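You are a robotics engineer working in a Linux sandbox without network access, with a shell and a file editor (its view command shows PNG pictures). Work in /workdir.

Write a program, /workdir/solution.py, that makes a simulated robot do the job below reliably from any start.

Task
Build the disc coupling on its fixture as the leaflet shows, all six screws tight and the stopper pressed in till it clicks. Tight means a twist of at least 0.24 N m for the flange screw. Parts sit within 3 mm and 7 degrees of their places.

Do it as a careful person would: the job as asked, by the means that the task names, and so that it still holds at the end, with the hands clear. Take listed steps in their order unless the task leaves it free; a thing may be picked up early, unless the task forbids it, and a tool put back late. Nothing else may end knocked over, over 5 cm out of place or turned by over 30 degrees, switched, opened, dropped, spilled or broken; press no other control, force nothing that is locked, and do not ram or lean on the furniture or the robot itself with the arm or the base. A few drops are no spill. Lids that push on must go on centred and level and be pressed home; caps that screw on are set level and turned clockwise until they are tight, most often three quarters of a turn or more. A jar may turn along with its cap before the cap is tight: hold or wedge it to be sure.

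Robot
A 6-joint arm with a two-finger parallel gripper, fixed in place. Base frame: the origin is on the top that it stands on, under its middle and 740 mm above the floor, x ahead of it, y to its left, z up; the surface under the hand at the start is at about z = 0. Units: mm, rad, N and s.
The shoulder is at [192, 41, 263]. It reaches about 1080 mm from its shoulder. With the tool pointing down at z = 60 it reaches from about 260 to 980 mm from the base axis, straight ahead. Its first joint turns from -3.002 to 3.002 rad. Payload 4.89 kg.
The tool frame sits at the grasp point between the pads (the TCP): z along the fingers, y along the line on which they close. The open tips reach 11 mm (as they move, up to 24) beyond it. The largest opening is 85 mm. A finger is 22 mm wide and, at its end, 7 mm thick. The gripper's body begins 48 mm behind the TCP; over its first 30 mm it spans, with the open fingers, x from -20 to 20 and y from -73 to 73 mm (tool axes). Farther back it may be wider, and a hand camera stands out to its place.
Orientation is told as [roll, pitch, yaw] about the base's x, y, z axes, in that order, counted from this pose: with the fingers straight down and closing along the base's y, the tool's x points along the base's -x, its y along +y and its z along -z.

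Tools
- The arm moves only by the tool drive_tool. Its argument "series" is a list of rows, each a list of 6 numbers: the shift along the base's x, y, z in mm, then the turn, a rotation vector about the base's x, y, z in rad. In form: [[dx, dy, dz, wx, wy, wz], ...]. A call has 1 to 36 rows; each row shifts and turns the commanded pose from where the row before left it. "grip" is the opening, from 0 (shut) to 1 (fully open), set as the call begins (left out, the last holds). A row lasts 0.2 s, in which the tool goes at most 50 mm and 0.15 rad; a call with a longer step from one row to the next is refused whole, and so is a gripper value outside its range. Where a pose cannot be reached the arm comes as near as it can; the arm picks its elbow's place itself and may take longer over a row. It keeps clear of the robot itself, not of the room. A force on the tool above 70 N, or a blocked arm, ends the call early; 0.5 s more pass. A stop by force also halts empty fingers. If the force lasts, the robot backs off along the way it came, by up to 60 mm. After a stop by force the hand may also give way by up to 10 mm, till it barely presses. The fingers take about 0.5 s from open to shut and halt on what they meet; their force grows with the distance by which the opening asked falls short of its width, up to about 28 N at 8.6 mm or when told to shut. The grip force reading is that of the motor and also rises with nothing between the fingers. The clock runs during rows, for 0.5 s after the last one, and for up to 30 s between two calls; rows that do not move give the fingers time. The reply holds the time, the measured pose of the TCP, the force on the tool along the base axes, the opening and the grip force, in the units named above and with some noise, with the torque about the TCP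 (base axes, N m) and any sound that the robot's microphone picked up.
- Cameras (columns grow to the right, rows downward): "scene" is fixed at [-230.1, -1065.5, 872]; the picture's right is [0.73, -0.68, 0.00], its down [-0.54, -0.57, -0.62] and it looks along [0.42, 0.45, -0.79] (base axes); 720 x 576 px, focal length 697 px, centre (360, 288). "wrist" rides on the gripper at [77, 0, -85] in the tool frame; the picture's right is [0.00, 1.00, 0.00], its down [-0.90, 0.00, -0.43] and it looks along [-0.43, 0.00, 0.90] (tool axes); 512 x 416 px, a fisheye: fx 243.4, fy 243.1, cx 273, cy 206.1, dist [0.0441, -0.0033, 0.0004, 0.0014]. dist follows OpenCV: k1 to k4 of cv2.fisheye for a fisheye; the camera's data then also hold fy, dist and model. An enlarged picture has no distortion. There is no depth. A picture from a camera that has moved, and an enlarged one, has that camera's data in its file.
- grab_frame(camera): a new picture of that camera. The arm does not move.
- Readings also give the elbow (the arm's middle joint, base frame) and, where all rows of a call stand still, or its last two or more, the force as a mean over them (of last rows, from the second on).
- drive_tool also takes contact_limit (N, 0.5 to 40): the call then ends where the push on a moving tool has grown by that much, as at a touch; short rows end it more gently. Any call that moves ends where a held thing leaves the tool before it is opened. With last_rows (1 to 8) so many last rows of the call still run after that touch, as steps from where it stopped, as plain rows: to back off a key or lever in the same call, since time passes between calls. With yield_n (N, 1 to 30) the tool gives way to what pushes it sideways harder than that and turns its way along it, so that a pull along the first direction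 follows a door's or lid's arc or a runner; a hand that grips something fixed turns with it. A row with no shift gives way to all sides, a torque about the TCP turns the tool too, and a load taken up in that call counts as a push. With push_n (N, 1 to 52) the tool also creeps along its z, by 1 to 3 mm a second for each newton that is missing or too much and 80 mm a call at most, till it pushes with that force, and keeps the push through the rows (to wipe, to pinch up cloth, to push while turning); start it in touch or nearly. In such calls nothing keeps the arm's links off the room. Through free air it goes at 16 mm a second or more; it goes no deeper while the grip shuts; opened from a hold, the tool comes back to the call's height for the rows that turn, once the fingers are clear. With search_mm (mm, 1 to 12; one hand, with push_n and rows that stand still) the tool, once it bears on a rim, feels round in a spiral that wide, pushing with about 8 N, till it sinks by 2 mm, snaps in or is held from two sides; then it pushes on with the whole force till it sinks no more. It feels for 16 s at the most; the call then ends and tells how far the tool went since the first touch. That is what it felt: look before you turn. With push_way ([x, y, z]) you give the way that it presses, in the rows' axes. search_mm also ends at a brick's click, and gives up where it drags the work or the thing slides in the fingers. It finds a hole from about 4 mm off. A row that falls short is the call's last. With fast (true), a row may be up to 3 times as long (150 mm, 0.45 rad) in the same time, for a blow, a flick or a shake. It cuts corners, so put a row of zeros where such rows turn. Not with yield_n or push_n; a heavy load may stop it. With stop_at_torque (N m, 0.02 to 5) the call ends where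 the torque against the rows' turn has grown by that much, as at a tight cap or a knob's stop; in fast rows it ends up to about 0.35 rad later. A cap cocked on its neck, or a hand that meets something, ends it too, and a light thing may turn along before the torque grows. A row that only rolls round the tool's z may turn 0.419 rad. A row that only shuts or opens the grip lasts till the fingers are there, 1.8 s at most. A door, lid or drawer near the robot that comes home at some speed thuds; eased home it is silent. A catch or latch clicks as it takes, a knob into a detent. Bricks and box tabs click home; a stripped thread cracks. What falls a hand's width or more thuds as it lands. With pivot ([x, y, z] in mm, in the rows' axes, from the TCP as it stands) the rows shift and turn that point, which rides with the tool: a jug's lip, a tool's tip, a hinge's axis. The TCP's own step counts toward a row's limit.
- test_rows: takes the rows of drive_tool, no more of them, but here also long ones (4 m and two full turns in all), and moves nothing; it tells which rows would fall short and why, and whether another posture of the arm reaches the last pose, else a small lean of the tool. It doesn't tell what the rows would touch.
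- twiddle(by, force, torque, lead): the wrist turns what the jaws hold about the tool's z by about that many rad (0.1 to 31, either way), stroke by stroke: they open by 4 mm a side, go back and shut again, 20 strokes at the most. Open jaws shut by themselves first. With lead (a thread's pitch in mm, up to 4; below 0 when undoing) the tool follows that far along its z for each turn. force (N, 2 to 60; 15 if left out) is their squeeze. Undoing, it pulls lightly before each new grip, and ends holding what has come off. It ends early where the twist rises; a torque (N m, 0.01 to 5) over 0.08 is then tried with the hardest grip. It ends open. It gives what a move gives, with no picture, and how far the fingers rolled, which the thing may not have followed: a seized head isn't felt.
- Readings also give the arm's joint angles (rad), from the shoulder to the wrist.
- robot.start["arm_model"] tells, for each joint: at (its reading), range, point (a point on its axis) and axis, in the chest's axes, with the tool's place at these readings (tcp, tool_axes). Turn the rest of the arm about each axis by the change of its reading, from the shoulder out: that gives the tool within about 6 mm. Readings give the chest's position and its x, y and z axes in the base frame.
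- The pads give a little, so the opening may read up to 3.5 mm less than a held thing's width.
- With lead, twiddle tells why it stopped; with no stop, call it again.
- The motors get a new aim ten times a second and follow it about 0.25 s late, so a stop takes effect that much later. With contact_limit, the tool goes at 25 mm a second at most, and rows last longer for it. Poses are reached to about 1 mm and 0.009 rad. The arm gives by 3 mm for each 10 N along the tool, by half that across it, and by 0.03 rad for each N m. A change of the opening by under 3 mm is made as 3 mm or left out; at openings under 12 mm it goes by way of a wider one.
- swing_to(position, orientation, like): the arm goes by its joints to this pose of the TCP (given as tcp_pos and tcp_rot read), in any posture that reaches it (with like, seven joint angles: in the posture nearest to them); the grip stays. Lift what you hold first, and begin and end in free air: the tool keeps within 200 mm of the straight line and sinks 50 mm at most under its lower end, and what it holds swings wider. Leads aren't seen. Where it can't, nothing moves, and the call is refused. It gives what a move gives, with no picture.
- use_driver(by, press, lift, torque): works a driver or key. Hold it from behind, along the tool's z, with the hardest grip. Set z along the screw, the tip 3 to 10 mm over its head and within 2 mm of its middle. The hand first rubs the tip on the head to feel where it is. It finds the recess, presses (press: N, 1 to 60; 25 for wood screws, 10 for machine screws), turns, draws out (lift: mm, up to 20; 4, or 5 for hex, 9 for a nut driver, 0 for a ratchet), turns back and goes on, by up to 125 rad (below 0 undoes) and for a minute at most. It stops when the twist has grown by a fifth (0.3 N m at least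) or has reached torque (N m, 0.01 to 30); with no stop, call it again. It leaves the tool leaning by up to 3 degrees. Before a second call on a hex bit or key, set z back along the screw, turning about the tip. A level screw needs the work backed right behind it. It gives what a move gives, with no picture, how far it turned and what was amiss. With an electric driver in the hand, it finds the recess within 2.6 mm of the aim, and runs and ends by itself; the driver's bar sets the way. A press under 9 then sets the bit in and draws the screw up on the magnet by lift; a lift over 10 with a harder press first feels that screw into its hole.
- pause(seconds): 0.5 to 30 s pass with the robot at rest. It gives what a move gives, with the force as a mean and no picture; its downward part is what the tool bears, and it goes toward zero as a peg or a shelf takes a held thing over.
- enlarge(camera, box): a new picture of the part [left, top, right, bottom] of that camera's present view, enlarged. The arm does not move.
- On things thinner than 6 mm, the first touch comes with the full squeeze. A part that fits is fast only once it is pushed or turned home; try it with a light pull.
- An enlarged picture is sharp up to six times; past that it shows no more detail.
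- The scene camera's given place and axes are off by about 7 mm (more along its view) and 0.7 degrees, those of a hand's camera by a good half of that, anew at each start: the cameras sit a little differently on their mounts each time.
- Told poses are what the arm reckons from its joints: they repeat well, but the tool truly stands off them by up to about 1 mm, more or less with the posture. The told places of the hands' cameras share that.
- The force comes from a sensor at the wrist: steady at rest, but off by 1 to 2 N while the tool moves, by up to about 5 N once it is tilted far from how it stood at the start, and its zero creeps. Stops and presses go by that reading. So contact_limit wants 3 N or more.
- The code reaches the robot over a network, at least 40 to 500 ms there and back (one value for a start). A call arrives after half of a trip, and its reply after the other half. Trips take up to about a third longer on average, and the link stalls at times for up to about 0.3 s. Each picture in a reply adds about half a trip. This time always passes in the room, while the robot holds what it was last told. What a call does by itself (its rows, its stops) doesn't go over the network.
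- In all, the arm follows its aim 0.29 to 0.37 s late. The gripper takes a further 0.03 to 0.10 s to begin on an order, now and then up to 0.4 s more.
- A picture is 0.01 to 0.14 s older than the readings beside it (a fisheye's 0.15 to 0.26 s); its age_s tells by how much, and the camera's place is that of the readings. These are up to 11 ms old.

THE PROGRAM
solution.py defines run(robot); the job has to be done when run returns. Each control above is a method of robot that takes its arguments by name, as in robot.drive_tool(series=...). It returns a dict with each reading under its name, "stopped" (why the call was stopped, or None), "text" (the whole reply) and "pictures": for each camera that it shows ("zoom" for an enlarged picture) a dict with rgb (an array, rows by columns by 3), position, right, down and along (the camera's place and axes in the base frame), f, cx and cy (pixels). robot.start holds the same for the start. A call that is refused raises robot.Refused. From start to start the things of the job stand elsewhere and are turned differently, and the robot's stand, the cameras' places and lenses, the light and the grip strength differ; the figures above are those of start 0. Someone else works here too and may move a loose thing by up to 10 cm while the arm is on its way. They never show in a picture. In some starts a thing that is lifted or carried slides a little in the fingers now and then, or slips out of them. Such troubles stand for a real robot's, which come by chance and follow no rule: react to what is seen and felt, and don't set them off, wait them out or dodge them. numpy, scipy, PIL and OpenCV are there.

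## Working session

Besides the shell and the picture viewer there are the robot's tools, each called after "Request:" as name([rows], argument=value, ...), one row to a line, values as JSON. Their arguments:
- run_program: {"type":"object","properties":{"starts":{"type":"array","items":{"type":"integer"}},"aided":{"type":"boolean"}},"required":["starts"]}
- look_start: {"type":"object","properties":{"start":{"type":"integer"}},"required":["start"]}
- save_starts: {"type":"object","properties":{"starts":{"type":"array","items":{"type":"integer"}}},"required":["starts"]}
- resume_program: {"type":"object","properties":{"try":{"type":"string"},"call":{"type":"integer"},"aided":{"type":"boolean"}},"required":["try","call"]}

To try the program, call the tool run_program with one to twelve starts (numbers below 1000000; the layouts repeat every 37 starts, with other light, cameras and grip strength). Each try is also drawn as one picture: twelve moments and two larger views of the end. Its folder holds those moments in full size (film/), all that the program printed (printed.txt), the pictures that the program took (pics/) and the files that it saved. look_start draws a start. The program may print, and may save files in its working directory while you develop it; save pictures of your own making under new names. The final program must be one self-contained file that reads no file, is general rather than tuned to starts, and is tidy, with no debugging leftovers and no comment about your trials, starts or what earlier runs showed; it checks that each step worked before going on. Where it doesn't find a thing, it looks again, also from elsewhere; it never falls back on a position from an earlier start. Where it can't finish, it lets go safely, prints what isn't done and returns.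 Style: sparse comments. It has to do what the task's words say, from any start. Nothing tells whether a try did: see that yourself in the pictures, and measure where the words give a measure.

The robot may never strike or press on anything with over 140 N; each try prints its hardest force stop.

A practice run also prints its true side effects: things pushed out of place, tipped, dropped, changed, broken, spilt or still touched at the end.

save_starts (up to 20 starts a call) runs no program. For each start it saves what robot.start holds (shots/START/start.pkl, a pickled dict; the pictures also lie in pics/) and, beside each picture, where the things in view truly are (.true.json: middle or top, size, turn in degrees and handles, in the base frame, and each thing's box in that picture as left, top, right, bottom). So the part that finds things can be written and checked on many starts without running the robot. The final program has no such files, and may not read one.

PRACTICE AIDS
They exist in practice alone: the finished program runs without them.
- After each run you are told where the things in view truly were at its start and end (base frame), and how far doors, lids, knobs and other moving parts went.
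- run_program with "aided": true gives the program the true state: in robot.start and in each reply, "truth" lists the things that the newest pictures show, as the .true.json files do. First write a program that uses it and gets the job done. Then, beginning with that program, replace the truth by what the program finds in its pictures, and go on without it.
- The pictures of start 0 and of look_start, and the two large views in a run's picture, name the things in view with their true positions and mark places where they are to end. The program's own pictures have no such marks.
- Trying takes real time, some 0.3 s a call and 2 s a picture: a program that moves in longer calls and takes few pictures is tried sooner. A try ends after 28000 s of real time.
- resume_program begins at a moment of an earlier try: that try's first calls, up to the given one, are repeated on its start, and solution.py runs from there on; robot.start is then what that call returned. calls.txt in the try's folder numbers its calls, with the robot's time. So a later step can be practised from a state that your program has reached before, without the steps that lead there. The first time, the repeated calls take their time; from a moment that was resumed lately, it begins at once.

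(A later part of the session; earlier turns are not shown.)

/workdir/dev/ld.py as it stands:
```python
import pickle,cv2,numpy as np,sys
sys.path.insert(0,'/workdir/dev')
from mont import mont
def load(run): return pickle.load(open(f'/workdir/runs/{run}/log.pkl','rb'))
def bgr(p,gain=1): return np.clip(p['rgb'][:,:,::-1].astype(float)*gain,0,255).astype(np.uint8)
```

```bash
cd /workdir && cat src/h_job.py
```

```text
# ---------------------------------------------------------------- the job

LEAD = 1.25 / TAU
LOOSE_SCREW = 4.2
TWIST = 0.31
KEY_REST = 5.0
FIRST_ROLL, LAST_ROLL = -2.75, 2.6


def three_ways(z, yaw=0.0):
    return [flat(0, 0, z, yaw + k * TAU / 3) for k in range(3)]


def any_way(point, lifts=(0.0,)):
    return [flat(*(point + UP * lift), a) for lift in lifts for a in TURNS]


class Job(Bench):
    def __init__(self, robot):
        super().__init__(robot)
        self.key_yaw, self.moved, self.tight = None, [], []

    # Parts

    def clear_the_fixture(self):
        """Moves parts away that the growing coupling would cover or hem in."""
        fixture = self.things[0]
        stack = [Thing('thick hub', fixture.T @ flat(0, 0, z, z)) for z in (20, 39, 57.5)]
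        for thing in beside(fixture.middle, self.loose('screw', 'bush', 'stopper', 'disc', 'thin hub'), 130):
            rest = self.loose(*ENTRY)
            self.things += stack
            free = any(self.room.grip_cost(thing, grip, rest)[0] < BLOCKED for grip in grips(thing, True))
            del self.things[-len(stack):]
            if not free or stack[0].distance(carry(thing.T, thing.shape.edges[:, :3])).min() < 3:
                if self.set_aside(thing):
                    return False
        return True

    def fetch(self, kind, targets):
        """Takes up a part so that it can go to one of the targets, or else makes way for that."""
        self.one(kind)
        parts = self.loose(kind)
        plan = self.room.plan(parts, targets, self.arm.roll)
        if plan.thing:
            self.take(plan.thing, plan.grip)
            return True
        around = [t for part in parts for t in beside(part.middle, self.loose(*ENTRY), 90) if t.kind != kind]
        for thing in sorted(parts + around, key=self.moved.count):
            self.moved.append(thing)
            if self.set_aside(thing, targets if thing.kind == kind else ()):
                return False
        raise Mishap('the hand cannot get at the %s' % kind, parts[0].middle)

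    def insert(self, base, target, entry, slack):
        """Lowers the held thing into its place on the base; True once it is in."""
        arm, thing = self.arm, self.held
        local, tool = inv(base.T) @ target, target @ inv(self.hold)
        wide = thing.kind in ('thick hub', 'disc', 'thin hub')
        for attempt in range(4):
            aside = -unit(tool[:3, 0] * [1, 1, 0]) * (70 if wide else 8 * (thing.kind == 'key'))
            stance = shifted(tool, aside + UP * (entry + (22 if wide else 10)))
            self.go(stance if reachable(stance) else shifted(stance, -aside))
            if not self.check_hold():
                return False
            if base in self.built:
                T, score = self.refit(base, [0.7, 0.7, 0.4, 1e-3, 1e-3, 0.02])
            else:
                self.look(base)
                T, score = base.T, 1.0
            target = (T if score > 0.3 else base.T) @ local
            if norm(gap(tool, target @ inv(self.hold))[3:]) > 0.12:
                return False
            tool = target @ inv(self.hold)
            arm.follow([shifted(tool, UP * (stance[2, 3] - tool[2, 3]))], rest=1, free=True)
            left = self.lower(target, entry)
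            if left > slack and attempt and thing.kind != 'screw':
                arm.run([arm.aim] * 2, push_n=8, search_mm=3, push_way=[0, 0, -1])
                self.mind_load()
                left = arm.T[2, 3] - tool[2, 3]
            if left <= slack and (thing.kind != 'screw' or self.stands_upright()):
                return True
            self.rise(entry + 10 - left, step=5)
        self.room.banned.append(tool)
        return False

    def stands_upright(self):
        T, score = self.refit(self.held, [1, 1, 1, 0.1, 0.1, 1e-3], self.arm.T @ self.hold)
        return score > 0.3 and tilt_of(T) < 0.15

    def confirm(self, thing, base, target):
        """True if the part is seen in its place; else it counts as loose again."""
        least = 0.3 if thing.kind == 'screw' else 0.42
        for a in (None, 0.0, 2.0, -2.0):
            if a is not None:
                yaw = azimuth(target[:3, 3] - FIRST_AXIS) + a
                self.go(upright_tool(target[:3, 3] + heading(yaw) * 30 + UP * 90, yaw), 60)
            T, score = self.refit(base, [1, 1, 0.1, 1e-3, 1e-3, 0.03]) if base is not self.things[0] else (base.T, 1.0)
            if score > 0.45:
                target, base.T = T @ inv(base.T) @ target, T
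            thing.T = target
            T, score = self.refit(thing, [1.5, 1.5, 1.5, 0.04, 0.04, 0.05])
            off = gap(target, T)
            if score > least and norm(off[:2]) < 2.2 and abs(off[2]) < 2.2 and norm(off[3:5]) < 0.1:
                thing.T = self.refit(thing, [1, 1, 0.05, 1e-4, 1e-4, 0.05])[0] if thing.shape.radius > 30 else target
                self.built.append(thing)
                return True
            if score > least + 0.15 and a is not None:
                thing.T = T
                raise Mishap('the %s does not sit in its place' % thing.kind)
        self.things.remove(thing)
        raise Mishap('the %s is not seen in its place' % thing.kind, target[:3, 3])

    def fit(self, kind, base, slots, rest=0.0):
        """Brings a part of this kind to one of the slots on the base; it is let go there and sinks by rest."""
        def step():
            targets = [base.T @ slot for slot in slots]
            if self.held is None and not self.fetch(kind, targets):
                return None
            thing = self.held
            target = self.choose_place(targets) if thing.kind == kind and self.check_hold() else None
            slack = {'stopper': 6.5, 'screw': 2.5}.get(kind, 1.6)
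            if target is None or not self.insert(base, target, ENTRY[kind], slack):
                self.set_down(targets if thing.kind == kind else ())
                return None
            self.let_go()
            height = base.T[2, 3] + rest if rest else thing.T[2, 3] if kind == 'stopper' else target[2, 3]
            return self.confirm(thing, base, shifted(target, UP * (height - target[2, 3]))) and thing
        return self.persist(step, 'fitting a ' + kind, 12)

    def fit_bushes(self, base, holes, z):
        for k in holes:
            self.fit('bush', base, any_way(bolt(k) + UP * z))

    def fit_screws(self, base, z):
        seats = [bolt(k) + UP * z for k in (1, 3, 5)]
        screws = [self.fit('screw', base, any_way(seat, (12, 14.5, 17)), z + LOOSE_SCREW)
                  for seat in seats]
        for screw, seat in zip(screws, seats):
            self.persist(lambda: self.tighten(screw, base, seat), 'tightening a screw', 6)
        self.persist(self.park_key, 'putting the key down')

    # The key

    def straight_grip(self, key):
        """The best grip from straight behind, or None."""
        rated = [(self.room.grip_cost(key, grip), grip) for grip in grips(key) if lean_of(grip.tool) < 0.08]
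        rated = [(cost + 0.25 * abs(roll - self.arm.roll), grip) for (cost, roll), grip in rated if cost < BLOCKED]
        return min(rated, key=lambda r: r[0])[1] if rated else None

    def rack_stands(self, key):
        """Poses in the rack's empty holes from which the key can be taken from straight behind."""
        holes = [p for p in carry(self.one('rack').T, RACK_HOLES)
                 if all(t.kind in ('rack', 'key') for t in beside(p + UP * 12, self.things, 22))]
        poses = [flat(p[0], p[1], KEY_REST, a) for p in sorted(holes, key=lambda p: norm(p - FIRST_AXIS))[:4]
                 for a in TURNS[::2]]
        was, stands = key.T, []
        for key.T in poses:
            stands += [key.T] * (self.straight_grip(key) is not None)
        key.T = was
        return stands

    def holder_stands(self):
        holder = self.one('holder')
        return [holder.T @ flat(0, 0, KEY_REST, self.key_yaw + a) for a in (0, 0.12, -0.12, 0.24, -0.24)]

    def stand_key(self, base, targets):
        """Stands the held key in the holder or the rack."""
        key, target = self.held, self.choose_place(targets)
        if target is None or not self.insert(base, target, base.shape.hi[2] - KEY_REST, 4.0):
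            return False
        self.let_go(55)
        self.look(key)
        return tilt_of(key.T) < 0.15

    def move_key(self, base, targets):
        if self.held is None:
            plan = self.room.plan([self.one('key')], targets, self.arm.roll) if targets else Plan()
            if plan.thing is None:
                raise Mishap('the hand cannot get at the key', self.one('key').middle)
            self.take(plan.thing, plan.grip)
        self.check_hold()
        return self.stand_key(base, targets)

    def key_is_straight(self):
        return angle(self.hold[:3, 2], -UP) < 0.1 and norm(self.hold[:2, 3]) < 3.0 and self.hold[2, 3] < 106

    def fetch_key(self):
        """Gets the key into the hand along its axis, by way of the rack if the holder is too far for that."""
        if self.held and not self.key_is_straight() and not self.park_key():
            raise Mishap('the key sits askew in the hand')
        if self.held is None:
            key = self.one('key')
            if self.straight_grip(key) is None and not self.move_key(self.one('rack'), self.rack_stands(key)):
                raise Mishap('the key did not go into the rack')
            grip = self.straight_grip(key)
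            if grip is None:
                raise Mishap('the key cannot be taken from behind')
            self.take(key, grip)
            self.check_hold()

    def park_key(self):
        if self.held is None:
            return True
        self.check_hold()
        if self.choose_place(self.holder_stands()) is not None and self.key_is_straight():
            return self.stand_key(self.one('holder'), self.holder_stands())
        stands = self.rack_stands(self.held)
        return self.stand_key(self.one('rack'), self.room.handy(self.held, stands, self.holder_stands(), 10) or stands)

    def return_key(self):
        key, home = self.one('key'), self.holder_stands()
        if self.held is None and norm(key.T[:3, 3] - home[0][:3, 3]) < 8 and tilt_of(key.T) < 0.2:
            return True
        if self.held and self.choose_place(home) is None:
            self.park_key()
            return False
        return self.move_key(self.one('holder'), home)

    # Screws

    def key_pose(self, tip, roll):
        """The tool's pose that stands the key upright with its tip at a point and the last joint at roll."""
        R = upright_tool(tip, 0.0)[:3, :3]
        for _ in range(2):
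            R = swing(R @ self.hold[:3, 2], UP) @ R
            T = frame(tip - R @ self.hold[:3, 3], R)
            R = turn(-UP * (roll - solve_arm(T)[0][5])) @ R
        return frame(tip - R @ self.hold[:3, 3], R)

    @property
    def tip(self):
        return carry(self.arm.T, self.hold[:3, 3])

    def sight_screw(self, screw, base, seat):
        """Holds the key over the screw, and finds both from there."""
        pose = self.key_pose(carry(base.T, seat + UP * (HEAD_TOP + 18)), FIRST_ROLL)
        self.go(shifted(pose, -8 * pose[:3, 0]))
        if not self.check_hold() or not self.key_is_straight():
            raise Mishap('the key sits askew in the hand')
        T, score = self.refit(base, [0.7, 0.7, 0.1, 1e-3, 1e-3, 0.02])
        hole = carry(T if score > 0.3 else base.T, seat)
        screw.T = frame([hole[0], hole[1], screw.T[2, 3]])
        T, score = self.refit(screw, [0.6, 0.6, 0.1, 1e-4, 1e-4, 1e-4])
        if score > 0.35 and norm((T - screw.T)[:2, 3]) < 1.6:
            screw.T[:2, 3] = T[:2, 3]

    def tighten(self, screw, base, seat):
        arm, top = self.arm, carry(base.T, seat)[2] + HEAD_TOP
        self.fetch_key()
        for stroke in range(10):
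            free = screw.T[2, 3] + HEAD_TOP - top
            if stroke == 0 or free < 1.6:
                self.sight_screw(screw, base, seat)
            head = carry(screw.T, UP * HEAD_TOP)
            arm.follow([self.key_pose(head + UP * (3 if stroke else 8), FIRST_ROLL)], rest=2, free=True)
            zero = np.r_[arm.force, arm.torque]
            if arm.follow([self.key_pose(head * [1, 1, 0] + UP * (top - 9), FIRST_ROLL)], step=1.5, contact_limit=4):
                self.mind_load()
                self.rise(25)
                raise Mishap('the key found no head')
            free = self.tip[2] - top
            by = min((free - 0.9) / LEAD, LAST_ROLL - FIRST_ROLL)
            if by > 0.8:
                rolls = np.linspace(0, by, 2 + int(by / 0.415))[1:]
                arm.run([rolled(arm.aim, a) for a in rolls], push_n=8, stop_at_torque=0.15)
            done = self.engage(head, top) and self.wrench(zero[5])
            left = max(free - (arm.roll - FIRST_ROLL) * LEAD, 0)
            screw.T[2, 3] = top - HEAD_TOP + (0 if done else left)
            self.draw_key(top + left, zero)
            if done:
                self.tight.append(screw)
                return True
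            arm.run([rolled(arm.aim, a) for a in np.linspace(0, FIRST_ROLL - arm.roll, 15)[1:]], free=True)
        return False

    def engage(self, head, top):
        """Turns slowly with a light press until the twist rises; True if the key then sits in the recess."""
        arm = self.arm
        for wobble in (0.8, 1.4, 2.0):
            count = min(24, int((2.4 - arm.roll) / 0.07))
            if count < 6:
                break
            sunk = self.tip[2] < top - 2.0
            tip = carry(arm.aim, self.hold[:3, 3])
            tip[:2] = tip[:2] if sunk else head[:2]
            roll = solve_arm(arm.aim)[0][5]
            poses = [self.key_pose(tip + (not sunk) * wobble * np.sin(np.pi * k / count) * heading(k * TAU / 6),
                                   roll + 0.07 * k) for k in range(1, count + 1)]
            if not arm.run(poses, push_n=8, stop_at_torque=0.1):
                for back in (0.0, -0.1):
                    arm.run([rolled(arm.aim, back)] * 5, push_n=8)
                    self.mind_load()
                    if self.tip[2] < top - 2.5:
                        return True
                break
        return False

    def wrench(self, zero):
        """Turns in small steps until the twist is enough."""
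        arm = self.arm
        for _ in range(14):
            twist = arm.torque[2] - zero
            if twist >= TWIST or arm.roll > 2.92:
                break
            arm.follow([rolled(arm.aim, np.clip((TWIST + 0.02 - twist) / 2.2, 0.02, 0.1))], twist=0.05, rest=2)
        return arm.torque[2] - zero >= TWIST

    def draw_key(self, top, zero):
        """Eases the twist and draws the key out, without lifting the work by it."""
        arm = self.arm
        if self.tip[2] < top - 2.0:
            ease = max(arm.torque[2] - zero[5], 0) / 6.5
            for back in (ease + 0.09, 0.05, -0.1, 0.14, -0.09):
                arm.follow([shifted(rolled(arm.aim, -back), UP * 0.35 * (arm.force[2] - zero[2]))], twist=0.05, rest=1)
                arm.follow([shifted(arm.aim, UP * 7.5)], step=2, rest=3)
                if arm.force[2] - zero[2] > -2.6:
                    break
                arm.follow([shifted(arm.aim, UP * -7.5)], step=2, rest=2)
        self.rise(max(top + 9 - self.tip[2], 3) + 0.45 * max(arm.force[2] - zero[2], 0), step=8)

    # The stopper

    def press(self, stopper, home):
        """Presses the stopper in with the shut finger tips."""
        arm = self.arm
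        tool = upright_tool(home + UP * (18 + tip_reach(0)), yaw_of(arm.aim @ frame([0, 0, 0], DOWN)))
        self.go(shifted(tool, UP * 16), 0)
        arm.follow([shifted(tool, UP * -3)], step=1.5, contact_limit=4)
        for force in (20, 34, 48):
            if 'click' not in arm.heard:
                arm.run([arm.aim] * 12, push_n=force)
        self.rise(55, step=8)
        stopper.T = frame(home)
        T, score = self.refit(stopper, [0.5, 0.5, 2, 0.03, 0.03, 1e-3])
        return 'click' in arm.heard or score > 0.5 and abs(T[2, 3] - home[2]) < 0.7

    # The whole

    def build(self):
        self.persist(lambda: self.room or self.survey() or True, 'looking over the table', 2)
        fixture = self.things[0]
        self.key_yaw = self.persist(lambda: [yaw_of(inv(self.one('holder').T) @ self.one('key').T)], 'finding the key')[0]
        self.persist(self.clear_the_fixture, 'clearing the fixture')
        thick = self.fit('thick hub', fixture, three_ways(20))
        self.fit_bushes(thick, (1, 3, 5), 11)
        disc = self.fit('disc', thick, three_ways(15.5))
        self.fit_screws(disc, 12)
        self.fit_bushes(disc, (0, 2, 4), 9)
        thin = self.fit('thin hub', disc, three_ways(22, TAU / 6))
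        self.fit_screws(thin, 8)
        self.persist(self.return_key, 'putting the key back')
        self.arm.heard = ''
        stopper = self.fit('stopper', thin, any_way(UP * 24))
        self.persist(lambda: self.press(stopper, carry(thin.T, UP * 24)), 'pressing the stopper in', 3)

    def stand_clear(self):
        """Puts down whatever is still held, and lifts the hand away."""
        try:
            if self.held and self.held.kind == 'key':
                self.persist(self.return_key, 'putting the key back', 4)
            elif self.held:
                self.set_down()
        except (Trouble, Mishap):
            pass
        if self.held:
            self.arm.follow([shifted(self.arm.aim, UP * -self.arm.T[2, 3])], step=4, contact_limit=5)
            self.let_go()
        self.rise(max(200 - self.arm.T[2, 3], 0))

    def report(self):
        for kind in ENTRY:
            short = KIT[kind] - sum(t.kind == kind for t in self.built)
            if short:
                print('Not done: %d x %s not fitted' % (short, kind))
        if len(self.tight) < 6:
            print('Not done: %d screws not tight' % (6 - len(self.tight)))


def run(robot):
    job = Job(robot)
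    try:
        job.build()
        print('The coupling is built.')
    except (Trouble, robot.Refused) as trouble:
        print('Not done: %s' % trouble)
        job.report()
    job.stand_clear()
```

```bash
cd /workdir && cat dev/tap.py dev/lg.py dev/rec.py dev/t20.py dev/sub.py dev/tg.py; cat dev/mk.sh dev/flt.sh; wc -l dev/mock.py; ls runs
```

```text
# ================================================================ development logging
import pickle, time, sys, traceback
np.set_printoptions(precision=2, suppress=True, linewidth=200)
LOGF = open('log.txt', 'w'); REC = []; JOB = []; TAP = []
def L(*a): print(*a, file=LOGF, flush=True)
def pp(T): return '%s y%.1f z%s' % (np.round(T[:3, 3], 1), np.degrees(yaw_of(T)), np.round(T[:3, 2], 3).tolist())
def who(skip=2):
    f, names = sys._getframe(skip), []
    while f is not None and f.f_code.co_name != 'build':
        n = f.f_code.co_name
        if n not in ('run', 'follow', 'persist', 'step', '<lambda>', '<listcomp>', 'wrapped', 'zoom', 'enlarge', 'call'): names.append(n)
        f = f.f_back
    return '>'.join(names[:4][::-1])
class Tap:
    def __init__(s, robot): s.r = robot; s.start = robot.start; s.Refused = robot.Refused; s.n = 0; s.truth = None; s.t = 0; s.cpu = time.process_time(); s.t0 = time.time()
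    def __getattr__(s, name):
        def call(**k):
            cpu = time.process_time() - s.cpu; t = time.time(); s.n += 1
            try: r = getattr(s.r, name)(**k)
            except s.Refused as e:
                L('#%d REFUSED' % s.n, who(), name, k, e); s.n -= 1; raise
            s.cpu = time.process_time(); s.t = r.get('time', s.t)
            if r.get('truth') and r.get('pictures'): s.truth = r['truth']
            opts = ' '.join('%s=%s' % (a, len(v) if a == 'series' else '%.2f' % v if isinstance(v, float) else v) for a, v in k.items())
            if 'tcp_pos' in r:
                extra = [l for l in r['text'].split('\n') if not l.startswith(('time', 'tcp_', 'contact_force', 'torque', 'width', 'gripper_f', 'joint', 'elbow', 'chest', 'mean force'))]
                L('#%d t%.0f %s [%s] %s j6 %.2f F%s T%s w%.1f g%.0f cpu%.1f dt%.1f %s' % (s.n, s.t, who(), opts, r['tcp_pos'], r['joint angles'][-1], r.get('mean force', r['contact_force']), r['torque'], r['width'], r['gripper_force'], cpu, time.time() - t, ' | '.join(extra)))
                REC.append(dict(what='move', n=s.n, args=k, reply={a: v for a, v in r.items() if a not in ('pictures', 'text', 'truth')}))
            else:
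                L('#%d %s pic cpu%.1f' % (s.n, who(), cpu))
                REC.append(dict(what='pic', n=s.n, who=who(), width=JOB[0].arm.width if JOB else 85.1, mount=JOB[0].arm.mount if JOB else None, truth=r.get('truth')))
            return r
        return call
TRUE_NAMES = {'thick hub': 'thick lobed hub', 'thin hub': 'thin lobed hub', 'disc': 'flex disc', 'bush': 'spacer bush', 'screw': 'flange screw', 'stopper': 'bore stopper'}
def versus(thing):
    c = [t for t in TAP[0].truth or [] if t['name'] == TRUE_NAMES.get(thing.kind)]
    if not c: return ''
    t = min(c, key=lambda t: norm(thing.middle - t['centre']))
    return 'err%s tilt%s' % (np.round(thing.middle - t['centre'], 1), t['tilt'])
def kept(things): return [(t.kind, t.T.copy()) for t in things if t.kind in SHAPES]
def state():
    j = JOB[0]
    return dict(things=kept(j.things), built=[j.things.index(t) for t in j.built if t in j.things], mount=j.arm.mount, held=j.things.index(j.held) if j.held in j.things else None,
                hold=j.hold, grip=j.grip and tuple(j.grip), aim=j.arm.aim, key_yaw=j.key_yaw, n=TAP[0].n)
def dump(): pickle.dump(REC, open('rec.pkl', 'wb'))
_refine, _fitted, _heights = refine, fitted, heights_seen
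def refine(views, shapes, T, loose, blockers=(), *a, **k):
    r = _refine(views, shapes, T, loose, blockers, *a, **k); name = sys._getframe(1).f_code.co_name
    if name != 'fitted':
        L('    refine(%s) %s score %.2f moved %s %s %s' % (name, shapes[0].kind, r[1], np.round(gap(T, r[0])[:3], 2), np.round(gap(T, r[0])[3:], 3).tolist(), versus(Thing(shapes[0].kind, r[0]))))
        REC.append(dict(what='fit', who=name, n=TAP[0].n, kind=shapes[0].kind, T0=T, T=r[0], score=r[1], others=kept(blockers), loose=loose))
    return r
def fitted(views, kind, poses, reach, others, loose, *a, **k):
    r = _fitted(views, kind, poses, reach, others, loose, *a, **k); name = sys._getframe(1).f_code.co_name
    if name in ('look', 'take_stock') or TAP[0].n and name not in ('best_rest', 'find'):
        T = poses[len(poses) // 2]
        L('    fitted(%s) %s score %.2f moved %s %s %s' % (name, kind, r[0], np.round(gap(T, r[1].T)[:3], 2), np.round(gap(T, r[1].T)[3:], 3).tolist(), versus(r[1])))
        REC.append(dict(what='fit', who=name, n=TAP[0].n, kind=kind, T0=T, T=r[1].T, score=r[0], others=kept(others), loose=loose))
    return r
_find = find
def find(kind, *a, **k):
    r = _find(kind, *a, **k)
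    for score, t in r: L('    found %s %.2f %s %s' % (kind, score, pp(t.T), versus(t)))
    return r
def heights_seen(*a):
    H = _heights(*a); REC.append(dict(what='heights', H=H.astype(np.int16))); return H
def describe(v):
    if isinstance(v, Thing): return '<%s %s>' % (v.kind, pp(v.T))
    if isinstance(v, Grip): return '<grip lean%.0f w%.0f/%.0f c%.0f>' % (np.degrees(lean_of(v.tool)), v.width, v.opening, v.cost)
    if isinstance(v, np.ndarray): return pp(v) if v.shape == (4, 4) else str(v)
    if isinstance(v, (list, tuple)): return '[%d]' % len(v)
    return '%.2f' % v if isinstance(v, float) else '' if callable(v) else str(v)
def trace(name):
    f = getattr(Job, name)
    def wrapped(self, *a, **k):
        L('  > %s %s' % (name, ' '.join(describe(v) for v in a)))
        if name in ('persist', 'fetch', 'tighten', 'set_aside', 'look_about'): REC.append(dict(state(), what='state', who=name)); dump()
        try: r = f(self, *a, **k)
        except (Mishap, Trouble) as e:
            L('  < %s !! %s' % (name, e)); raise
        L('  < %s %s%s' % (name, describe(r), ' hold ' + pp(self.hold) if name in ('take', 'check_hold') else ''))
        return r
    setattr(Job, name, wrapped)
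for _n in ('persist fetch take insert lower confirm set_down set_aside look_about check_hold tighten engage wrench draw_key press stand_key fetch_key park_key stands_upright shove drive').split():
    if hasattr(Job, _n): trace(_n)
_init = Job.__init__
def _job_init(self, robot): _init(self, robot); JOB.append(self)
Job.__init__ = _job_init
_run = run
def run(robot):
    TAP.append(Tap(robot))
    try: _run(TAP[0])
    except Exception: L(traceback.format_exc()); print(traceback.format_exc()[-700:])
    finally:
        if JOB: REC.append(dict(state(), what='state', who='end'))
        dump(); print('calls %d, robot %.0f s, real %.0f s' % (TAP[0].n, TAP[0].t, time.time() - TAP[0].t0))
"""lg.py RUN [from to] [-g regex] [-v regex]: compact log"""
import sys,re,glob
a=sys.argv[1:];g=v=None
if '-g' in a: i=a.index('-g');g=a[i+1];del a[i:i+2]
if '-v' in a: i=a.index('-v');v=a[i+1];del a[i:i+2]
run=a[0] if 'start' in a[0] else '%03d_start%s'%(int(a[0].split(':')[0]),a[0].split(':')[1])
lo,hi=(int(a[1]),int(a[2])) if len(a)>1 else (0,99999);n=0
def num(m):
    return '['+' '.join(('%g'%float(x)) if float(x) else '0' for x in m.group(1).replace(',',' ').split())+']'
for l in open('/workdir/runs/%s/log.txt'%run):
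    l=l.rstrip();m=re.match(r'#(\d+)',l)
    if m: n=int(m.group(1))
    if not lo<=n<=hi or re.search(r' pic cpu',l) or g and not re.search(g,l) or v and re.search(v,l): continue
    if m:
        l=re.sub(r' (\w+>)*(\w+) \[series=',r' \2[',l);l=re.sub(r' g\d+ cpu\S+ dt\S+','',l)
        l=re.sub(r'F\[([^\]]*)\]',lambda m:'F['+' '.join('%.0f'%float(x) for x in m.group(1).split(',')[:2])+' %.1f]'%float(m.group(1).split(',')[2]),l)
        l=re.sub(r'T\[[^,]*,[^,]*, ([^\]]*)\]',r'Tz\1',l)
        l=l.replace('contact_limit','cl').replace('stop_at_torque','sat').replace('stopped in row','STOP').replace(': the force on the tool changed by as much as was asked','')
        l=re.sub(r'; the tool went on.*|; the .*| \| tool went.*','',l)
    else: l='%d%s'%(n,re.sub(r'^ +',' ',l)) if g else l.strip()
    l=re.sub(r'\[([-0-9., e]+)\]',num,l).replace(' z[0 0 1]','').replace(' score','').replace('refine','').replace('fitted','').replace(' moved','')
    print(l[:210])
from lib import *
from functools import lru_cache
def rdir(run): return '/workdir/runs/'+(run if 'start' in run else '%03d_start%s'%(int(run.split(':')[0]),run.split(':')[1]))
@lru_cache(None)
def rec(run): return pickle.load(open(rdir(run)+'/rec.pkl','rb'))
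def view(run,n,mount=None):
    P=[r for r in rec(run) if r['what']=='pic'];k=[r['n'] for r in P].index(n);e=P[k]
    f=sorted(glob.glob(rdir(run)+'/pics/*_zoom.json'),key=lambda f:int(f.split('/')[-1][:-10]))[k]
    p=json.load(open(f));p['rgb']=cv2.imread(f[:-4]+'png')[...,::-1]
    v=View(p,e['mount'] if mount is None else mount,e['width']);v.truth=e.get('truth');v.n=n;return v
def fits(run,n=None,who=None,kind=None): return [r for r in rec(run) if r['what']=='fit' and n in (None,r['n']) and who in (None,r['who']) and kind in (None,r['kind'])]
def things(k): return [Thing(*t) for t in k]
def label(im,s):
    cv2.putText(im,s,(3,14),0,0.5,(0,0,0),3);cv2.putText(im,s,(3,14),0,0.5,(255,255,255),1);return im
def sheet(ims,out,cols=3,h=420):
    ims=[cv2.resize(i,(int(i.shape[1]*h/i.shape[0]),h),interpolation=cv2.INTER_AREA) for i in ims];rows=[np.hstack(ims[i:i+cols]) for i in range(0,len(ims),cols)];w=max(r.shape[1] for r in rows)
    cv2.imwrite('/workdir/v/'+out+'.png',np.vstack([np.pad(r,((0,0),(0,w-r.shape[1]),(0,0))) for r in rows]))
if __name__=='__main__':
    ims=[];run=None;h=420;cols=3
    for a in sys.argv[1:]:
        if ':' in a: run=a;continue
        if a[0]=='h': h=int(a[1:]);continue
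        if a[0]=='c': cols=int(a[1:]);continue
        n=int(a.rstrip('r'));v=view(run,n);im=overlay(v,model('bush'),frame([0,0,5000]),gain=1.2);s=''
        for f in ([] if a[-1]=='r' else fits(run,n)[-1:]):
            overlay(v,model(f['kind']),f['T'],things(f['others']),im=im,col=(0,255,0) if f['kind']=='key' else (0,0,255));s='%s %.2f'%(f['who'],f['score'])
        ims.append(label(im,'%s #%d %s'%(run,n,s)))
    sheet(ims,'o',cols,h)
from rec import *
run=sys.argv[1];hold=None;out=[]
for r in rec(run):
    if r['what']=='pic':
        f=fits(run,r['n'],'check_hold','key')
        if not f: 
            if fits(run,r['n'],'look','key'): hold=None
            continue
        v=view(run,r['n']);t=time.time()
        if hold is None: hold=inv(v.tool)@f[0]['T0'];out.append('\nnew')
        s,k=key_fit([v],v.tool@hold,KEY_GRIP,[6,.3,6,.01,.2,.02],things(f[0]['others']),v.tool[:3,:3]);hold=inv(v.tool)@k.T
        out.append('%d:%.0f(%.1f %.1f %.1f|%.0f)'%(r['n'],s*100,*hold[:3,3],hold[0,2]*1000))
print(run,' '.join(out),'%.2f s'%(time.time()-t))
def sub(f,a,b):
    f='/workdir/src/'+f;s=open(f).read();assert s.count(a)==1,(f,a,s.count(a));open(f,'w').write(s.replace(a,b))
"""compact tightening view"""
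from rec import *
run=sys.argv[1];lo,hi=(int(sys.argv[2]),int(sys.argv[3])) if len(sys.argv)>2 else (0,99999)
import re
n=0;out=[];hz=94
for l in open(rdir(run)+'/log.txt'):
    m=re.match(r'#(\d+) (?:t\d+ (\S+) \[([^\]]*)\] \[([^\]]*)\] j6 (\S+) F\[([^\]]*)\] T\[([^\]]*)\] w(\S+))?',l)
    if m: n=int(m.group(1))
    if not lo<=n<=hi: continue
    h=re.search(r'< check_hold True hold \[([^\]]*)\] y\S+ z\[([^,]*)',l)
    if h and float(h.group(1).split()[2])>70: hz=float(h.group(1).split()[2]);out.append('H(%s|%s)'%(' '.join(h.group(1).split()),h.group(2)))
    if l.startswith('  > tighten'): out.append('\n#%d T'%n)
    if '< tighten' in l: out.append(l.strip()[9:30])
    if 'refit) screw' in l and out and 'H(' in out[-1]: out.append('e'+re.sub(r' +',' ',l.split('err')[-1].split(']')[0])+']')
    if m and m.group(2):
        w,o=m.group(2).split('>')[-1],m.group(3);z=float(m.group(4).split(',')[2])-hz;F=[float(x) for x in m.group(6).split(',')];Tz=float(m.group(7).split(',')[2]);st='!' if 'stopped' in l else ''
        side='s%.0f'%np.hypot(*F[:2]) if np.hypot(*F[:2])>4 else ''
        if w=='tighten' and 'contact' in o: out.append('\n  #%d touch%.1f'%(n,z))
        elif w=='tighten' and 'push' in o: out.append('run%.1f%s%s'%(z,side,st))
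        elif w=='engage': out.append('%s%.1f%s%s'%('sw' if 'torque' in o else 'p',z,side,st))
        elif w=='wrench': out.append('%.2f'%Tz)
        elif w=='stand_key' or w=='take' and 'contact' in o and z>-10: out.append('TAKE')
print(' '.join(out))
export OMP_NUM_THREADS=1; n=$(( ($#+1)/2 )); python3 mock.py "${@:1:$n}" > /tmp/a.txt 2>&1 & python3 mock.py "${@:$((n+1))}" > /tmp/b.txt 2>&1; wait; cat /tmp/a.txt /tmp/b.txt > /tmp/m.txt
grep -vE "take (bush|thick|thin|disc|stopper).* lean(0|10|19|29) .*lean(0|10|19|20|29)$|take screw r[0-9]+ tilt78 .* z(59|6[0-5]|7[78]|8[0-3]) |take key" /tmp/m.txt | cut -c1-220
53 dev/mock.py
003_start0
004_start0
005_start0
006_start0
007_start0
008_start0
009_start0
010_start0
011_start0
012_start0
013_start0
014_start0
015_start0
016_start0
017_start0
018_start12
018_start13
018_start15
018_start16
018_start20
018_start23
018_start27
018_start28
018_start29
018_start30
018_start4
018_start7
019_start0
019_start23
019_start29
020_start0
020_start23
020_start29
```

```bash
cd /workdir && cat dev/mock.py; cat dev/lib.py
```

```text
from lib import *
import lib,traceback
class Mock:
    Refused=KeyError
    def __init__(s,st):
        s.start=st;s.T=tool(st);s.w=85.1;s.t=0;s.job=None;s.pend=0
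    def reply(s,stopped=None):
        f=solve_arm(s.T);q=f[0] if f else np.zeros(6)
        return dict(tcp_pos=s.T[:3,3],tcp_rot=Rotation.from_matrix(s.T[:3,:3]@DOWN).as_euler('xyz'),width=s.w,contact_force=[0,0,0],torque=[0,0,0],text='click',stopped=stopped,**{'joint angles':list(q)})
    def drive_tool(s,series,grip=None,**k):
        for r in series:
            r=np.array(r);pure=norm(r[:3])==0 and abs(abs(unit(r[3:])@s.T[:3,2])-1)<1e-3
            assert norm(r[:3])<=50 and norm(r[3:])<=(0.419 if pure else 0.15),r
            s.T=nudged(s.T,r)
            if not reachable(s.T): print('   UNREACH',pp(s.T),sys._getframe(2).f_code.co_name,sys._getframe(3).f_code.co_name)
        s.t+=0.2*len(series)+0.8
        if grip is not None: s.w=grip*85.1 if grip else s.pend
        return s.reply()
class MJ(Job):
    def survey(s):
        s.things+=s.given;s.built.append(s.things[0]);s.room=Room(Grid(s.things[0].T,5.),s.H,s.things);s.leave_start()
    def look(s,t): pass
    def look_about(s,p,views=()):
        for t in s.loose(*KIT):
            if norm(t.middle-p)<1:
                print('   ',t.kind,pp(inv(s.things[0].T)@t.T),'r',norm((t.middle-FIRST_AXIS)[:2]),'spots',len(s.room.free_spots(t,3)))
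                for c,g in sorted([(s.room.grip_cost(t,g)[0],g) for g in grips(t,True) if why(s.room,g.tool,(),())!='reach'],key=lambda x:x[0])[:7]: print('     %.0f lean %.0f w%.0f'%(c,np.degrees(lean_of(g.tool)),g.width),why(s.room,g.tool,(g.width,g.opening),(t,)))
        raise Trouble('look_about')
    def refit(s,t,l,T=None): return (t.T if T is None else T),0.9
    def check_hold(s): return True
    def take(s,t,g):
        s.arm.robot.pend=g.width-.6;print('  take %s r%.0f tilt%.0f lean%.0f w%.0f c%.0f'%(t.kind,norm((t.middle-FIRST_AXIS)[:2]),np.degrees(tilt_of(t.T)),np.degrees(lean_of(g.tool)),g.width,s.room.grip_cost(t,g)[0]),end='');Job.take(s,t,g)
    def let_go(s,*a):
        print(' -> z%.0f lean%.0f'%((s.arm.T@s.hold)[2,3],np.degrees(lean_of(s.arm.T))));Job.let_go(s,*a)
    def tighten(s,screw,base,seat):
        s.fetch_key();s.sight_screw(screw,base,seat);screw.T[2,3]-=4.2;s.tight.append(screw);return True
    def press(s,*a): s.arm.robot.pend=0;return Job.press(s,*a)
for a in sys.argv[1:]:
    st,seed=(list(map(int,a.split(':')))+[0])[:2];t0=time.time()
    m,kn,H=pickle.load(open('/workdir/runs/018_start%d/found2.pkl'%st,'rb'))
    R=Mock(pickle.load(open('/workdir/shots/%d/start.pkl'%st,'rb')));j=MJ(R);j.given=[Thing(*k) for k in kn];j.H=H
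    if seed:
        rng=np.random.default_rng(seed);g=Grid(j.given[0].T,5.)
        for t in j.given: H[g.footprint(t,25)]=0
        for t in j.given[4:]:
            if t.middle[2]>20 or 1.4<tilt_of(t.T): continue
            for _ in range(50):
                T=frame(t.middle+heading(rng.uniform(0,7))*rng.uniform(0,100))@flat(0,0,0,rng.uniform(0,7))@frame(-t.middle)@t.T;n=Thing(t.kind,T);P=carry(T,t.shape.edges[:,:3])
                if all(o.distance(P).min()>8 and o.distance(n.middle[None])[0]>5 and norm(o.middle-n.middle)>40 for o in j.given if o is not t) and carry(inv(j.given[0].T),P)[:,0].min()>-195 and carry(inv(j.given[0].T),P)[:,1].min()>-310 and norm((n.middle-FIRST_AXIS)[:2])<1060: t.T=T;break
    print('START',a)
    try: j.build();j.stand_clear();print('DONE',a,'robot %.0f s cpu %.0f'%(R.t,time.time()-t0))
    except Trouble as e: print('TROUBLE',a,e)
    except Exception: traceback.print_exc(file=sys.stdout)
import sys,glob;sys.path.insert(0,'/workdir/dev')
from ld import *
exec(''.join(open(f).read() for f in sorted(glob.glob('/workdir/src/*.py'))))
np.set_printoptions(precision=3,suppress=True,linewidth=170)
CAL=np.array([-1.0805,-0.1731,5.0831,0.0046,0,-0.0053]);M0=MOUNT@frame(CAL[:3],turn(CAL[3:]))
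def overlay(v,shapes,T,blockers=(),gain=1.0,scale=1,im=None,col=(0,0,255)):
    if im is None:
        im=np.clip(255*(v.rgb[...,::-1]/255.)**(1/gain),0,255).astype(np.uint8)
        im=cv2.resize(im,None,fx=scale,fy=scale,interpolation=cv2.INTER_CUBIC)
    P,uv,n,w=traced(v,shapes,T,blockers)
    for u,k in zip(uv,w): cv2.circle(im,tuple(np.round(((u+.5)*scale-.5)*16).astype(int)),16,col if k>0.5 else (255,255,0),-1,cv2.LINE_AA,4)
    return im
def pp(T): return '%s yaw%.1f z%s'%(np.round(T[:3,3],2),np.degrees(yaw_of(T)),np.round(T[:3,2],3))
def tool(r): return frame(r['tcp_pos'],Rotation.from_euler('xyz',r['tcp_rot']).as_matrix()@DOWN)
import json,time
def truth(s): return json.load(open(f'/workdir/shots/{s%37}/pics/000_scene.true.json'))['things']
def hitpoint(s):
    p=pickle.load(open(f'/workdir/shots/{s}/start.pkl','rb'))['pictures']['scene'];return p['position']-np.array(p['along'])*p['position'][2]/p['along'][2]
NAMES={'thick lobed hub':'thick hub','thin lobed hub':'thin hub','flex disc':'disc','spacer bush':'bush','flange screw':'screw','bore stopper':'stopper'}
def why(room,tool,widths,skip,rise=46):
    f=solve_arm(tool)
    if f is None or not allowed(f[0]) or not reachable(shifted(tool,UP*rise)) or abs(f[0][5])>2.85: return 'reach'
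    o={}
    for w in widths:
        P,r=room.robot_cloud(tool,w,f[1]);d={'table':P[:,2]-r,'unknown':room.unknown(P)-r-6}
        for i,t in enumerate(room.things+[room.leaflet]):
            if t not in skip: d['%s%d'%(t.kind,i)]=t.distance(P)-r
        for k,v in d.items():
            if v.min()<0: o[k]='%.1f@%s'%(v.min(),carry(inv(tool),P[v.argmin()]).round())
    return o
```

```bash
cd /workdir/dev && for r in 0 23 29; do echo "== $r"; python3 tg.py 20:$r; cat ../runs/020_start$r/printed.txt | tail -15; done
```

```text
== 0

#204 T TAKE H(32.7 0.1 90.7|-0.342) H(32.6 0. 90.9|-0.343) H(32.6 0.1 90.8|-0.342) TAKE H(0.5 0. 94.1|0.001) H(-0.3 0. 94.1|0.007) e[-0. 0. 0.1] 
  #241 touch58.8 run53.3s5 
  #248 touch58.1 run53.0 H(-4.6 -0.4 97.3|0.058)  !! the key sits aske 
#255 T H(-4.7 -0.9 97.3|0.06) H(-4.9 -0.9 97.6|0.06) H(-4.9 -0.7 97.8|0.06) TAKE H(-0.2 0.8 94.1|-0.0) H(-0.3 0.6 94.|0.002) e[ 0.4 0.7 -1.6] 
  #286 touch48.9 sw47.7 sw47.9 sw48.6 H(-0.6 0.6 93.8|0.004) e[ 0.9 1.2 -2.9] 
  #299 touch48.8 sw47.7s4 sw9.4s9 sw5.4s10 H(-1. 0.1 94.|0.002) e[ 0.3 0.7 -2.9] 
  #312 touch51.7 sw51.4 sw50.9 sw50.7 H(-1.6 0.1 93.8|0.009) e[ 0.6 0.6 -1.9] 
  #325 touch54.5 sw50.7 sw50.4 sw50.0s5 H(-2.2 -0.3 93.6|0.016) e[-0.2 0.1 -0.9] 
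  #338 touch54.9 sw53.2 sw49.9! p49.9 0.14 0.22 0.28 0.25 0.35  True 
#349 T H(-2.7 -0.6 93.5|0.031) e[ 0.2 -0.7 0.2] 
  #355 touch58.3 run57.6 H(-3.2 -0.6 93.2|0.037)  !! the key sits aske 
#360 T H(-3.7 -0.6 93.|0.043) H(-3.6 -0.4 93.|0.031) H(-3.8 -0.3 92.8|0.033) TAKE H(0.7 0.3 94.5|-0.009) H(0.5 0. 94.1|-0.006) e[ 0.5 0.2 -1.4] 
  #391 touch53.5 sw53.0 sw52.9 sw52.3 H(0.6 -0.4 93.8|-0.005) e[-0.3 0.6 -1.9] 
  #404 touch56.2 sw52.6 sw52.3 sw51.7 H(0.9 -0.6 93.2|-0.005) e[-0.2 0.1 -1.9] 
  #417 touch56.0 sw52.2 sw52.0 sw51.5 H(-21.6 -0.9 91.3|0.244)  !! the key sits aske 
#426 T H(-21.5 -1.2 91.1|0.244) H(-21.6 -0.9 91.3|0.243) H(-21.8 -0.7 91.4|0.244)  !! the key is not wh 
#458 T  !! the key is not wh 
#516 T  !! the key is not in 
#572 T  !! the key is not in
clearing the fixture: there is no room for the fingers at the screw
tightening a screw: the key sits askew in the hand
tightening a screw: the key sits askew in the hand
tightening a screw: the key sits askew in the hand
tightening a screw: the key is not where it was
tightening a screw: the key is not where it was
tightening a screw: the key is not in sight
tightening a screw: the key is not in sight
Not done: tightening a screw failed
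Not done: 3 x bush not fitted
Not done: 1 x thin hub not fitted
Not done: 1 x stopper not fitted
Not done: 3 x screw not fitted
Not done: 5 screws not tight
calls 573, robot 1096 s, real 1671 s
== 23

#211 T TAKE H(0.2 -0.2 95.|-0.005) H(-0.2 -0.1 94.8|-0.006) e[ 0.8 -0.5 0. ] 
  #224 touch58.9 run53.0 
  #231 touch57.2 run52.5 sw52.2 H(-0.6 0. 94.4|-0.001) e[ 0.3 0.8 -1.4] 
  #243 touch56.1 sw52.6 sw52.3 sw51.7s4 H(-1.2 -0.1 94.5|0.005) e[-0.3 0.6 -2.1] 
  #256 touch56.5 sw56.1 sw51.1 sw50.8 H(-1.9 -0. 94.7|0.011) e[ 0.1 -0.4 -1.1] 
  #269 touch55.5 sw55.1 sw51.0! p50.2 0.15 0.22 0.26 0.30  True 
#279 T H(-2.1 -0.1 94.7|0.018) e[-0. -0.2 0.1] 
  #285 touch58.9 run53.1 
  #292 touch60.3 run59.4 
  #297 touch59.6 run58.8 
  #302 touch58.9 run57.7 
  #307 touch57.7 run57.2 H(-2.5 -0.3 94.3|0.029) e[-0.1 -0.1 1. ] 
  #316 touch57.8 run57.6 H(-2.8 -0.2 94.2|0.033) e[ 0.2 -0.1 1. ] 
  #325 touch57.9 run57.9 H(-3.2 -0. 93.9|0.038)  !! the key sits aske 
#330 T H(-3.7 0.2 93.6|0.043) H(-3.8 0. 93.8|0.044) H(-3.8 -0.4 94.5|0.042) TAKE H(13.5 0.3 94.8|-0.134) H(12.9 0.3 94.6|-0.126)  !! the key sits aske 
#357 T H(12.1 0.4 94.4|-0.117) H(10.9 0.3 102.1|-0.101) TAKE H(0. 0.1 94.6|0.003) H(-0.8 0.4 94.9|0.012) e[ 0.1 -0.3 1.1] 
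  #380 touch55.7 sw55.4 sw50.6! p50.5 0.14 0.20 0.25 0.28 0.33  True 
#391 T H(-1.2 0.3 95.3|0.007) e[0.5 0.2 0.2] 
  #397 touch58.9 run57.6 
  #402 touch58.1 run52.8 H(-1.9 0.4 95.5|0.017) e[ 0.6 -0.4 -0.7] 
  #413 touch57.0 run56.4 sw51.3s4 sw51.0s4 H(-2.4 0.6 95.4|0.023) e[-0.3 0.4 -1.6] 
  #426 touch55.9 sw55.9 sw50.7 sw50.3s4 H(-2.9 0.8 95.3|0.028)  !! the key sits aske 
#435 T H(-3.6 0.8 95.2|0.035) H(-3.5 0.6 95.7|0.043) H(-3.3 0.4 95.9|0.04) TAKE H(1.2 0.1 94.4|-0.013) H(0.7 0.3 94.1|-0.012) e[-0.3 -0.2 -1. ] 
  #466 touch54.8 sw54.2 sw49.4! p49.3 0.12 0.22 0.23 0.24 0.26 0.29  True H(0.8 -0.3 94.3|-0.01) H(1.7 -1.1 94.4|-0.01) e[ 0. -1. 0.5] 
#633 T TAKE H(0.7 0. 94.3|-0.007) H(0.3 -0. 94.3|-0.007) e[0.6 0.6 0.2] 
  #646 touch74.8 run71.1 sw70.8 sw70.3 sw70.0 H(-0.3 -0.1 94.5|-0.002) e[-0. 1.2 -2.9] 
  #660 touch73.6 sw69.7 sw69.4 sw69.2 H(-1. -0.1 94.5|0.004) e[-0.1 0.7 -2. ] 
  #673 touch74.0 sw68.9 sw68.5 sw68.2 H(-1.4 -0.2 94.6|0.007) e[-0.3 0.8 -2. ] 
  #686 touch72.3 sw68.1 sw67.7 sw67.3 H(-1.5 -0.6 94.6|0.01) e[-0.8 0.4 -1. ] 
  #699 touch71.5 sw67.1 sw67.0! p67.0 0.08 0.14 0.22 0.25 0.25 0.29  True 
#711 T H(-1.6 -0.8 94.3|0.013) e[ 0.3 -0.3 0.2] 
  #717 touch75.9 run70.0 H(-1.5 -0.7 94.|0.01) e[ 0.3 1.1 -1.8] 
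  #728 touch74.0 sw69.9 sw69.7 sw69.4 H(-2. -0.6 93.8|0.016) e[ 0.2 1. -1.9] 
  #741 touch73.0 sw69.0 sw69.0 sw68.6s5 H(-2.4 -0.7 93.9|0.043) e[ 0.1 0.8 -0.9] 
  #754 touch78.9 run73.4 
  #774 touch73.4 sw73.0! p73.0 p73.2 H(-2.9 -1.1 93.7|0.046)  !! the key sits aske 
#781 T H(-3.3 -1.4 93.5|0.052) H(-13.7 -1.2 93.2|0.159) H(-13.9 -1.4 92.9|0.163) H(-51.1 -1.6 79.6|0.476)  !! the key sits aske 
#800 T H(-51.5 -1.8 79.9|0.471) H(-51.2 -1.9 80.1|0.47) H(-51.2 -2. 80.|0.47) H(-50.3 -2. 79.8|0.479) H(-30.6 -2.4 84.7|0.337)  !! the key sits aske 
#827 T H(-30.2 -2.7 84.9|0.332) H(-30.2 -3. 85.1|0.331)  !! the key is not wh 
#893 T  !! the key is not in 
#949 T  !! the key is not in
fitting a thick hub: the thick hub is not where it was
tightening a screw: the key sits askew in the hand
tightening a screw: the key sits askew in the hand
tightening a screw: the key sits askew in the hand
tightening a screw: the key sits askew in the hand
tightening a screw: the key sits askew in the hand
tightening a screw: the key sits askew in the hand
tightening a screw: the key is not where it was
tightening a screw: the key is not in sight
tightening a screw: the key is not in sight
Not done: tightening a screw failed
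Not done: 1 x stopper not fitted
Not done: 2 screws not tight
calls 950, robot 1556 s, real 2910 s
== 29

#213 T TAKE H(-32.8 -0.1 91.9|0.335) H(-33.4 -0.3 91.8|0.341) TAKE H(0.2 -0.1 93.8|0.001) H(0. -0.1 93.3|0.002) e[ 0.2 -0.3 0.2] 
  #242 touch59.3 run53.5 
  #249 touch53.7 sw53.2 sw52.8 sw52.4 H(-0.2 -0.4 93.1|0.007) e[ 0. -1.3 -1.9] 
  #262 touch56.5 sw52.5 sw52.1 sw51.9 H(-0.5 -0.8 93.1|0.006) e[ 0. -0.9 -0.9] 
  #275 touch55.6 sw51.5 sw51.4 sw51.1 H(-0.5 -0.8 93.|0.006) e[ 0.2 -0.8 -0.9] 
  #288 touch54.6 sw51.0 sw51.0! p51.0 0.30 0.31 0.34 0.36  True 
#298 T H(-1.1 -0.9 93.|0.016) e[ 0.8 -0.4 0.3] 
  #304 touch59.3 run53.8 
  #311 touch58.5 run57.7 
  #316 touch57.7 run52.6 H(-1.3 -1.2 93.1|0.017) e[-0.2 -0.7 -1. ] 
  #327 touch56.9 run56.6 sw51.5 sw51.2 H(-1.6 -1.4 92.8|0.018) e[ 0.6 -0.6 -0.7] 
  #340 touch56.2 sw55.9 sw50.8! p50.8 0.16 0.22 0.22 0.29 0.30 0.31 0.33  True 
#353 T H(-1.6 -1.4 92.7|0.018) e[-0.2 -0.3 0.3] 
  #359 touch59.4 run58.7 
  #364 touch58.7 run57.7 
  #369 touch57.7 run57.2 H(-1.7 -1.4 92.2|0.02) e[-0.6 -0.6 -0.9] 
  #378 touch57.5 run52.1 sw51.9s5 H(-1.8 -1.4 92.2|0.02) e[-0. -0.9 -0.2] 
  #390 touch56.7 sw56.2 sw51.3! p51.3 0.19 0.28 0.30 0.32 0.37  True H(-2.1 -1.6 92.5|0.025) H(-2. -1.7 92.5|0.025) H(-1.9 -2. 92.5|0.024) e[ 0.4 -0.5 0.2] 
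#578 T TAKE H(-19.2 -0.6 89.9|0.253) H(-19.5 -0.7 89.7|0.255)  !! the key sits aske 
#587 T H(-19.9 -0.9 89.7|0.26) H(-19.5 -1.2 89.7|0.254) H(-19.2 -1.6 89.5|0.251) H(-19. -1.7 89.4|0.247) H(-19. -1.7 88.8|0.248)  !! the key sits aske 
#619 T H(-19.1 -1.7 88.9|0.252) H(-18.9 -2. 88.6|0.249) H(-18.5 -2.1 88.4|0.244) H(-18.3 -2. 88.1|0.242) H(-18.3 -2. 87.7|0.243)  !! the key sits aske 
#651 T H(-18.1 -1.9 87.4|0.242) H(-18.1 -1.9 87.2|0.242) H(-18.3 -1.9 87.3|0.244) H(-18.2 -1.8 87.|0.244) H(-18.1 -1.7 86.8|0.241)  !! the key sits aske 
#683 T H(-18. -1.5 86.8|0.237) H(-17.9 -1.6 86.8|0.238) H(-18.1 -1.7 86.9|0.24) H(-17.8 -1.6 86.7|0.236) H(-17.9 -1.6 86.4|0.235)  !! the key sits aske 
#715 T H(-17.6 -1.8 86.2|0.23) H(-17.4 -2. 86.2|0.228)  !! the key is not wh
fitting a screw: the screw slipped from the fingers
tightening a screw: the key sits askew in the hand
tightening a screw: the key sits askew in the hand
tightening a screw: the key sits askew in the hand
tightening a screw: the key sits askew in the hand
tightening a screw: the key sits askew in the hand
tightening a screw: the key is not where it was
Not done: tightening a screw failed
Not done: 1 x stopper not fitted
Not done: 3 screws not tight
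calls 726, robot 1624 s, real 2261 s
```

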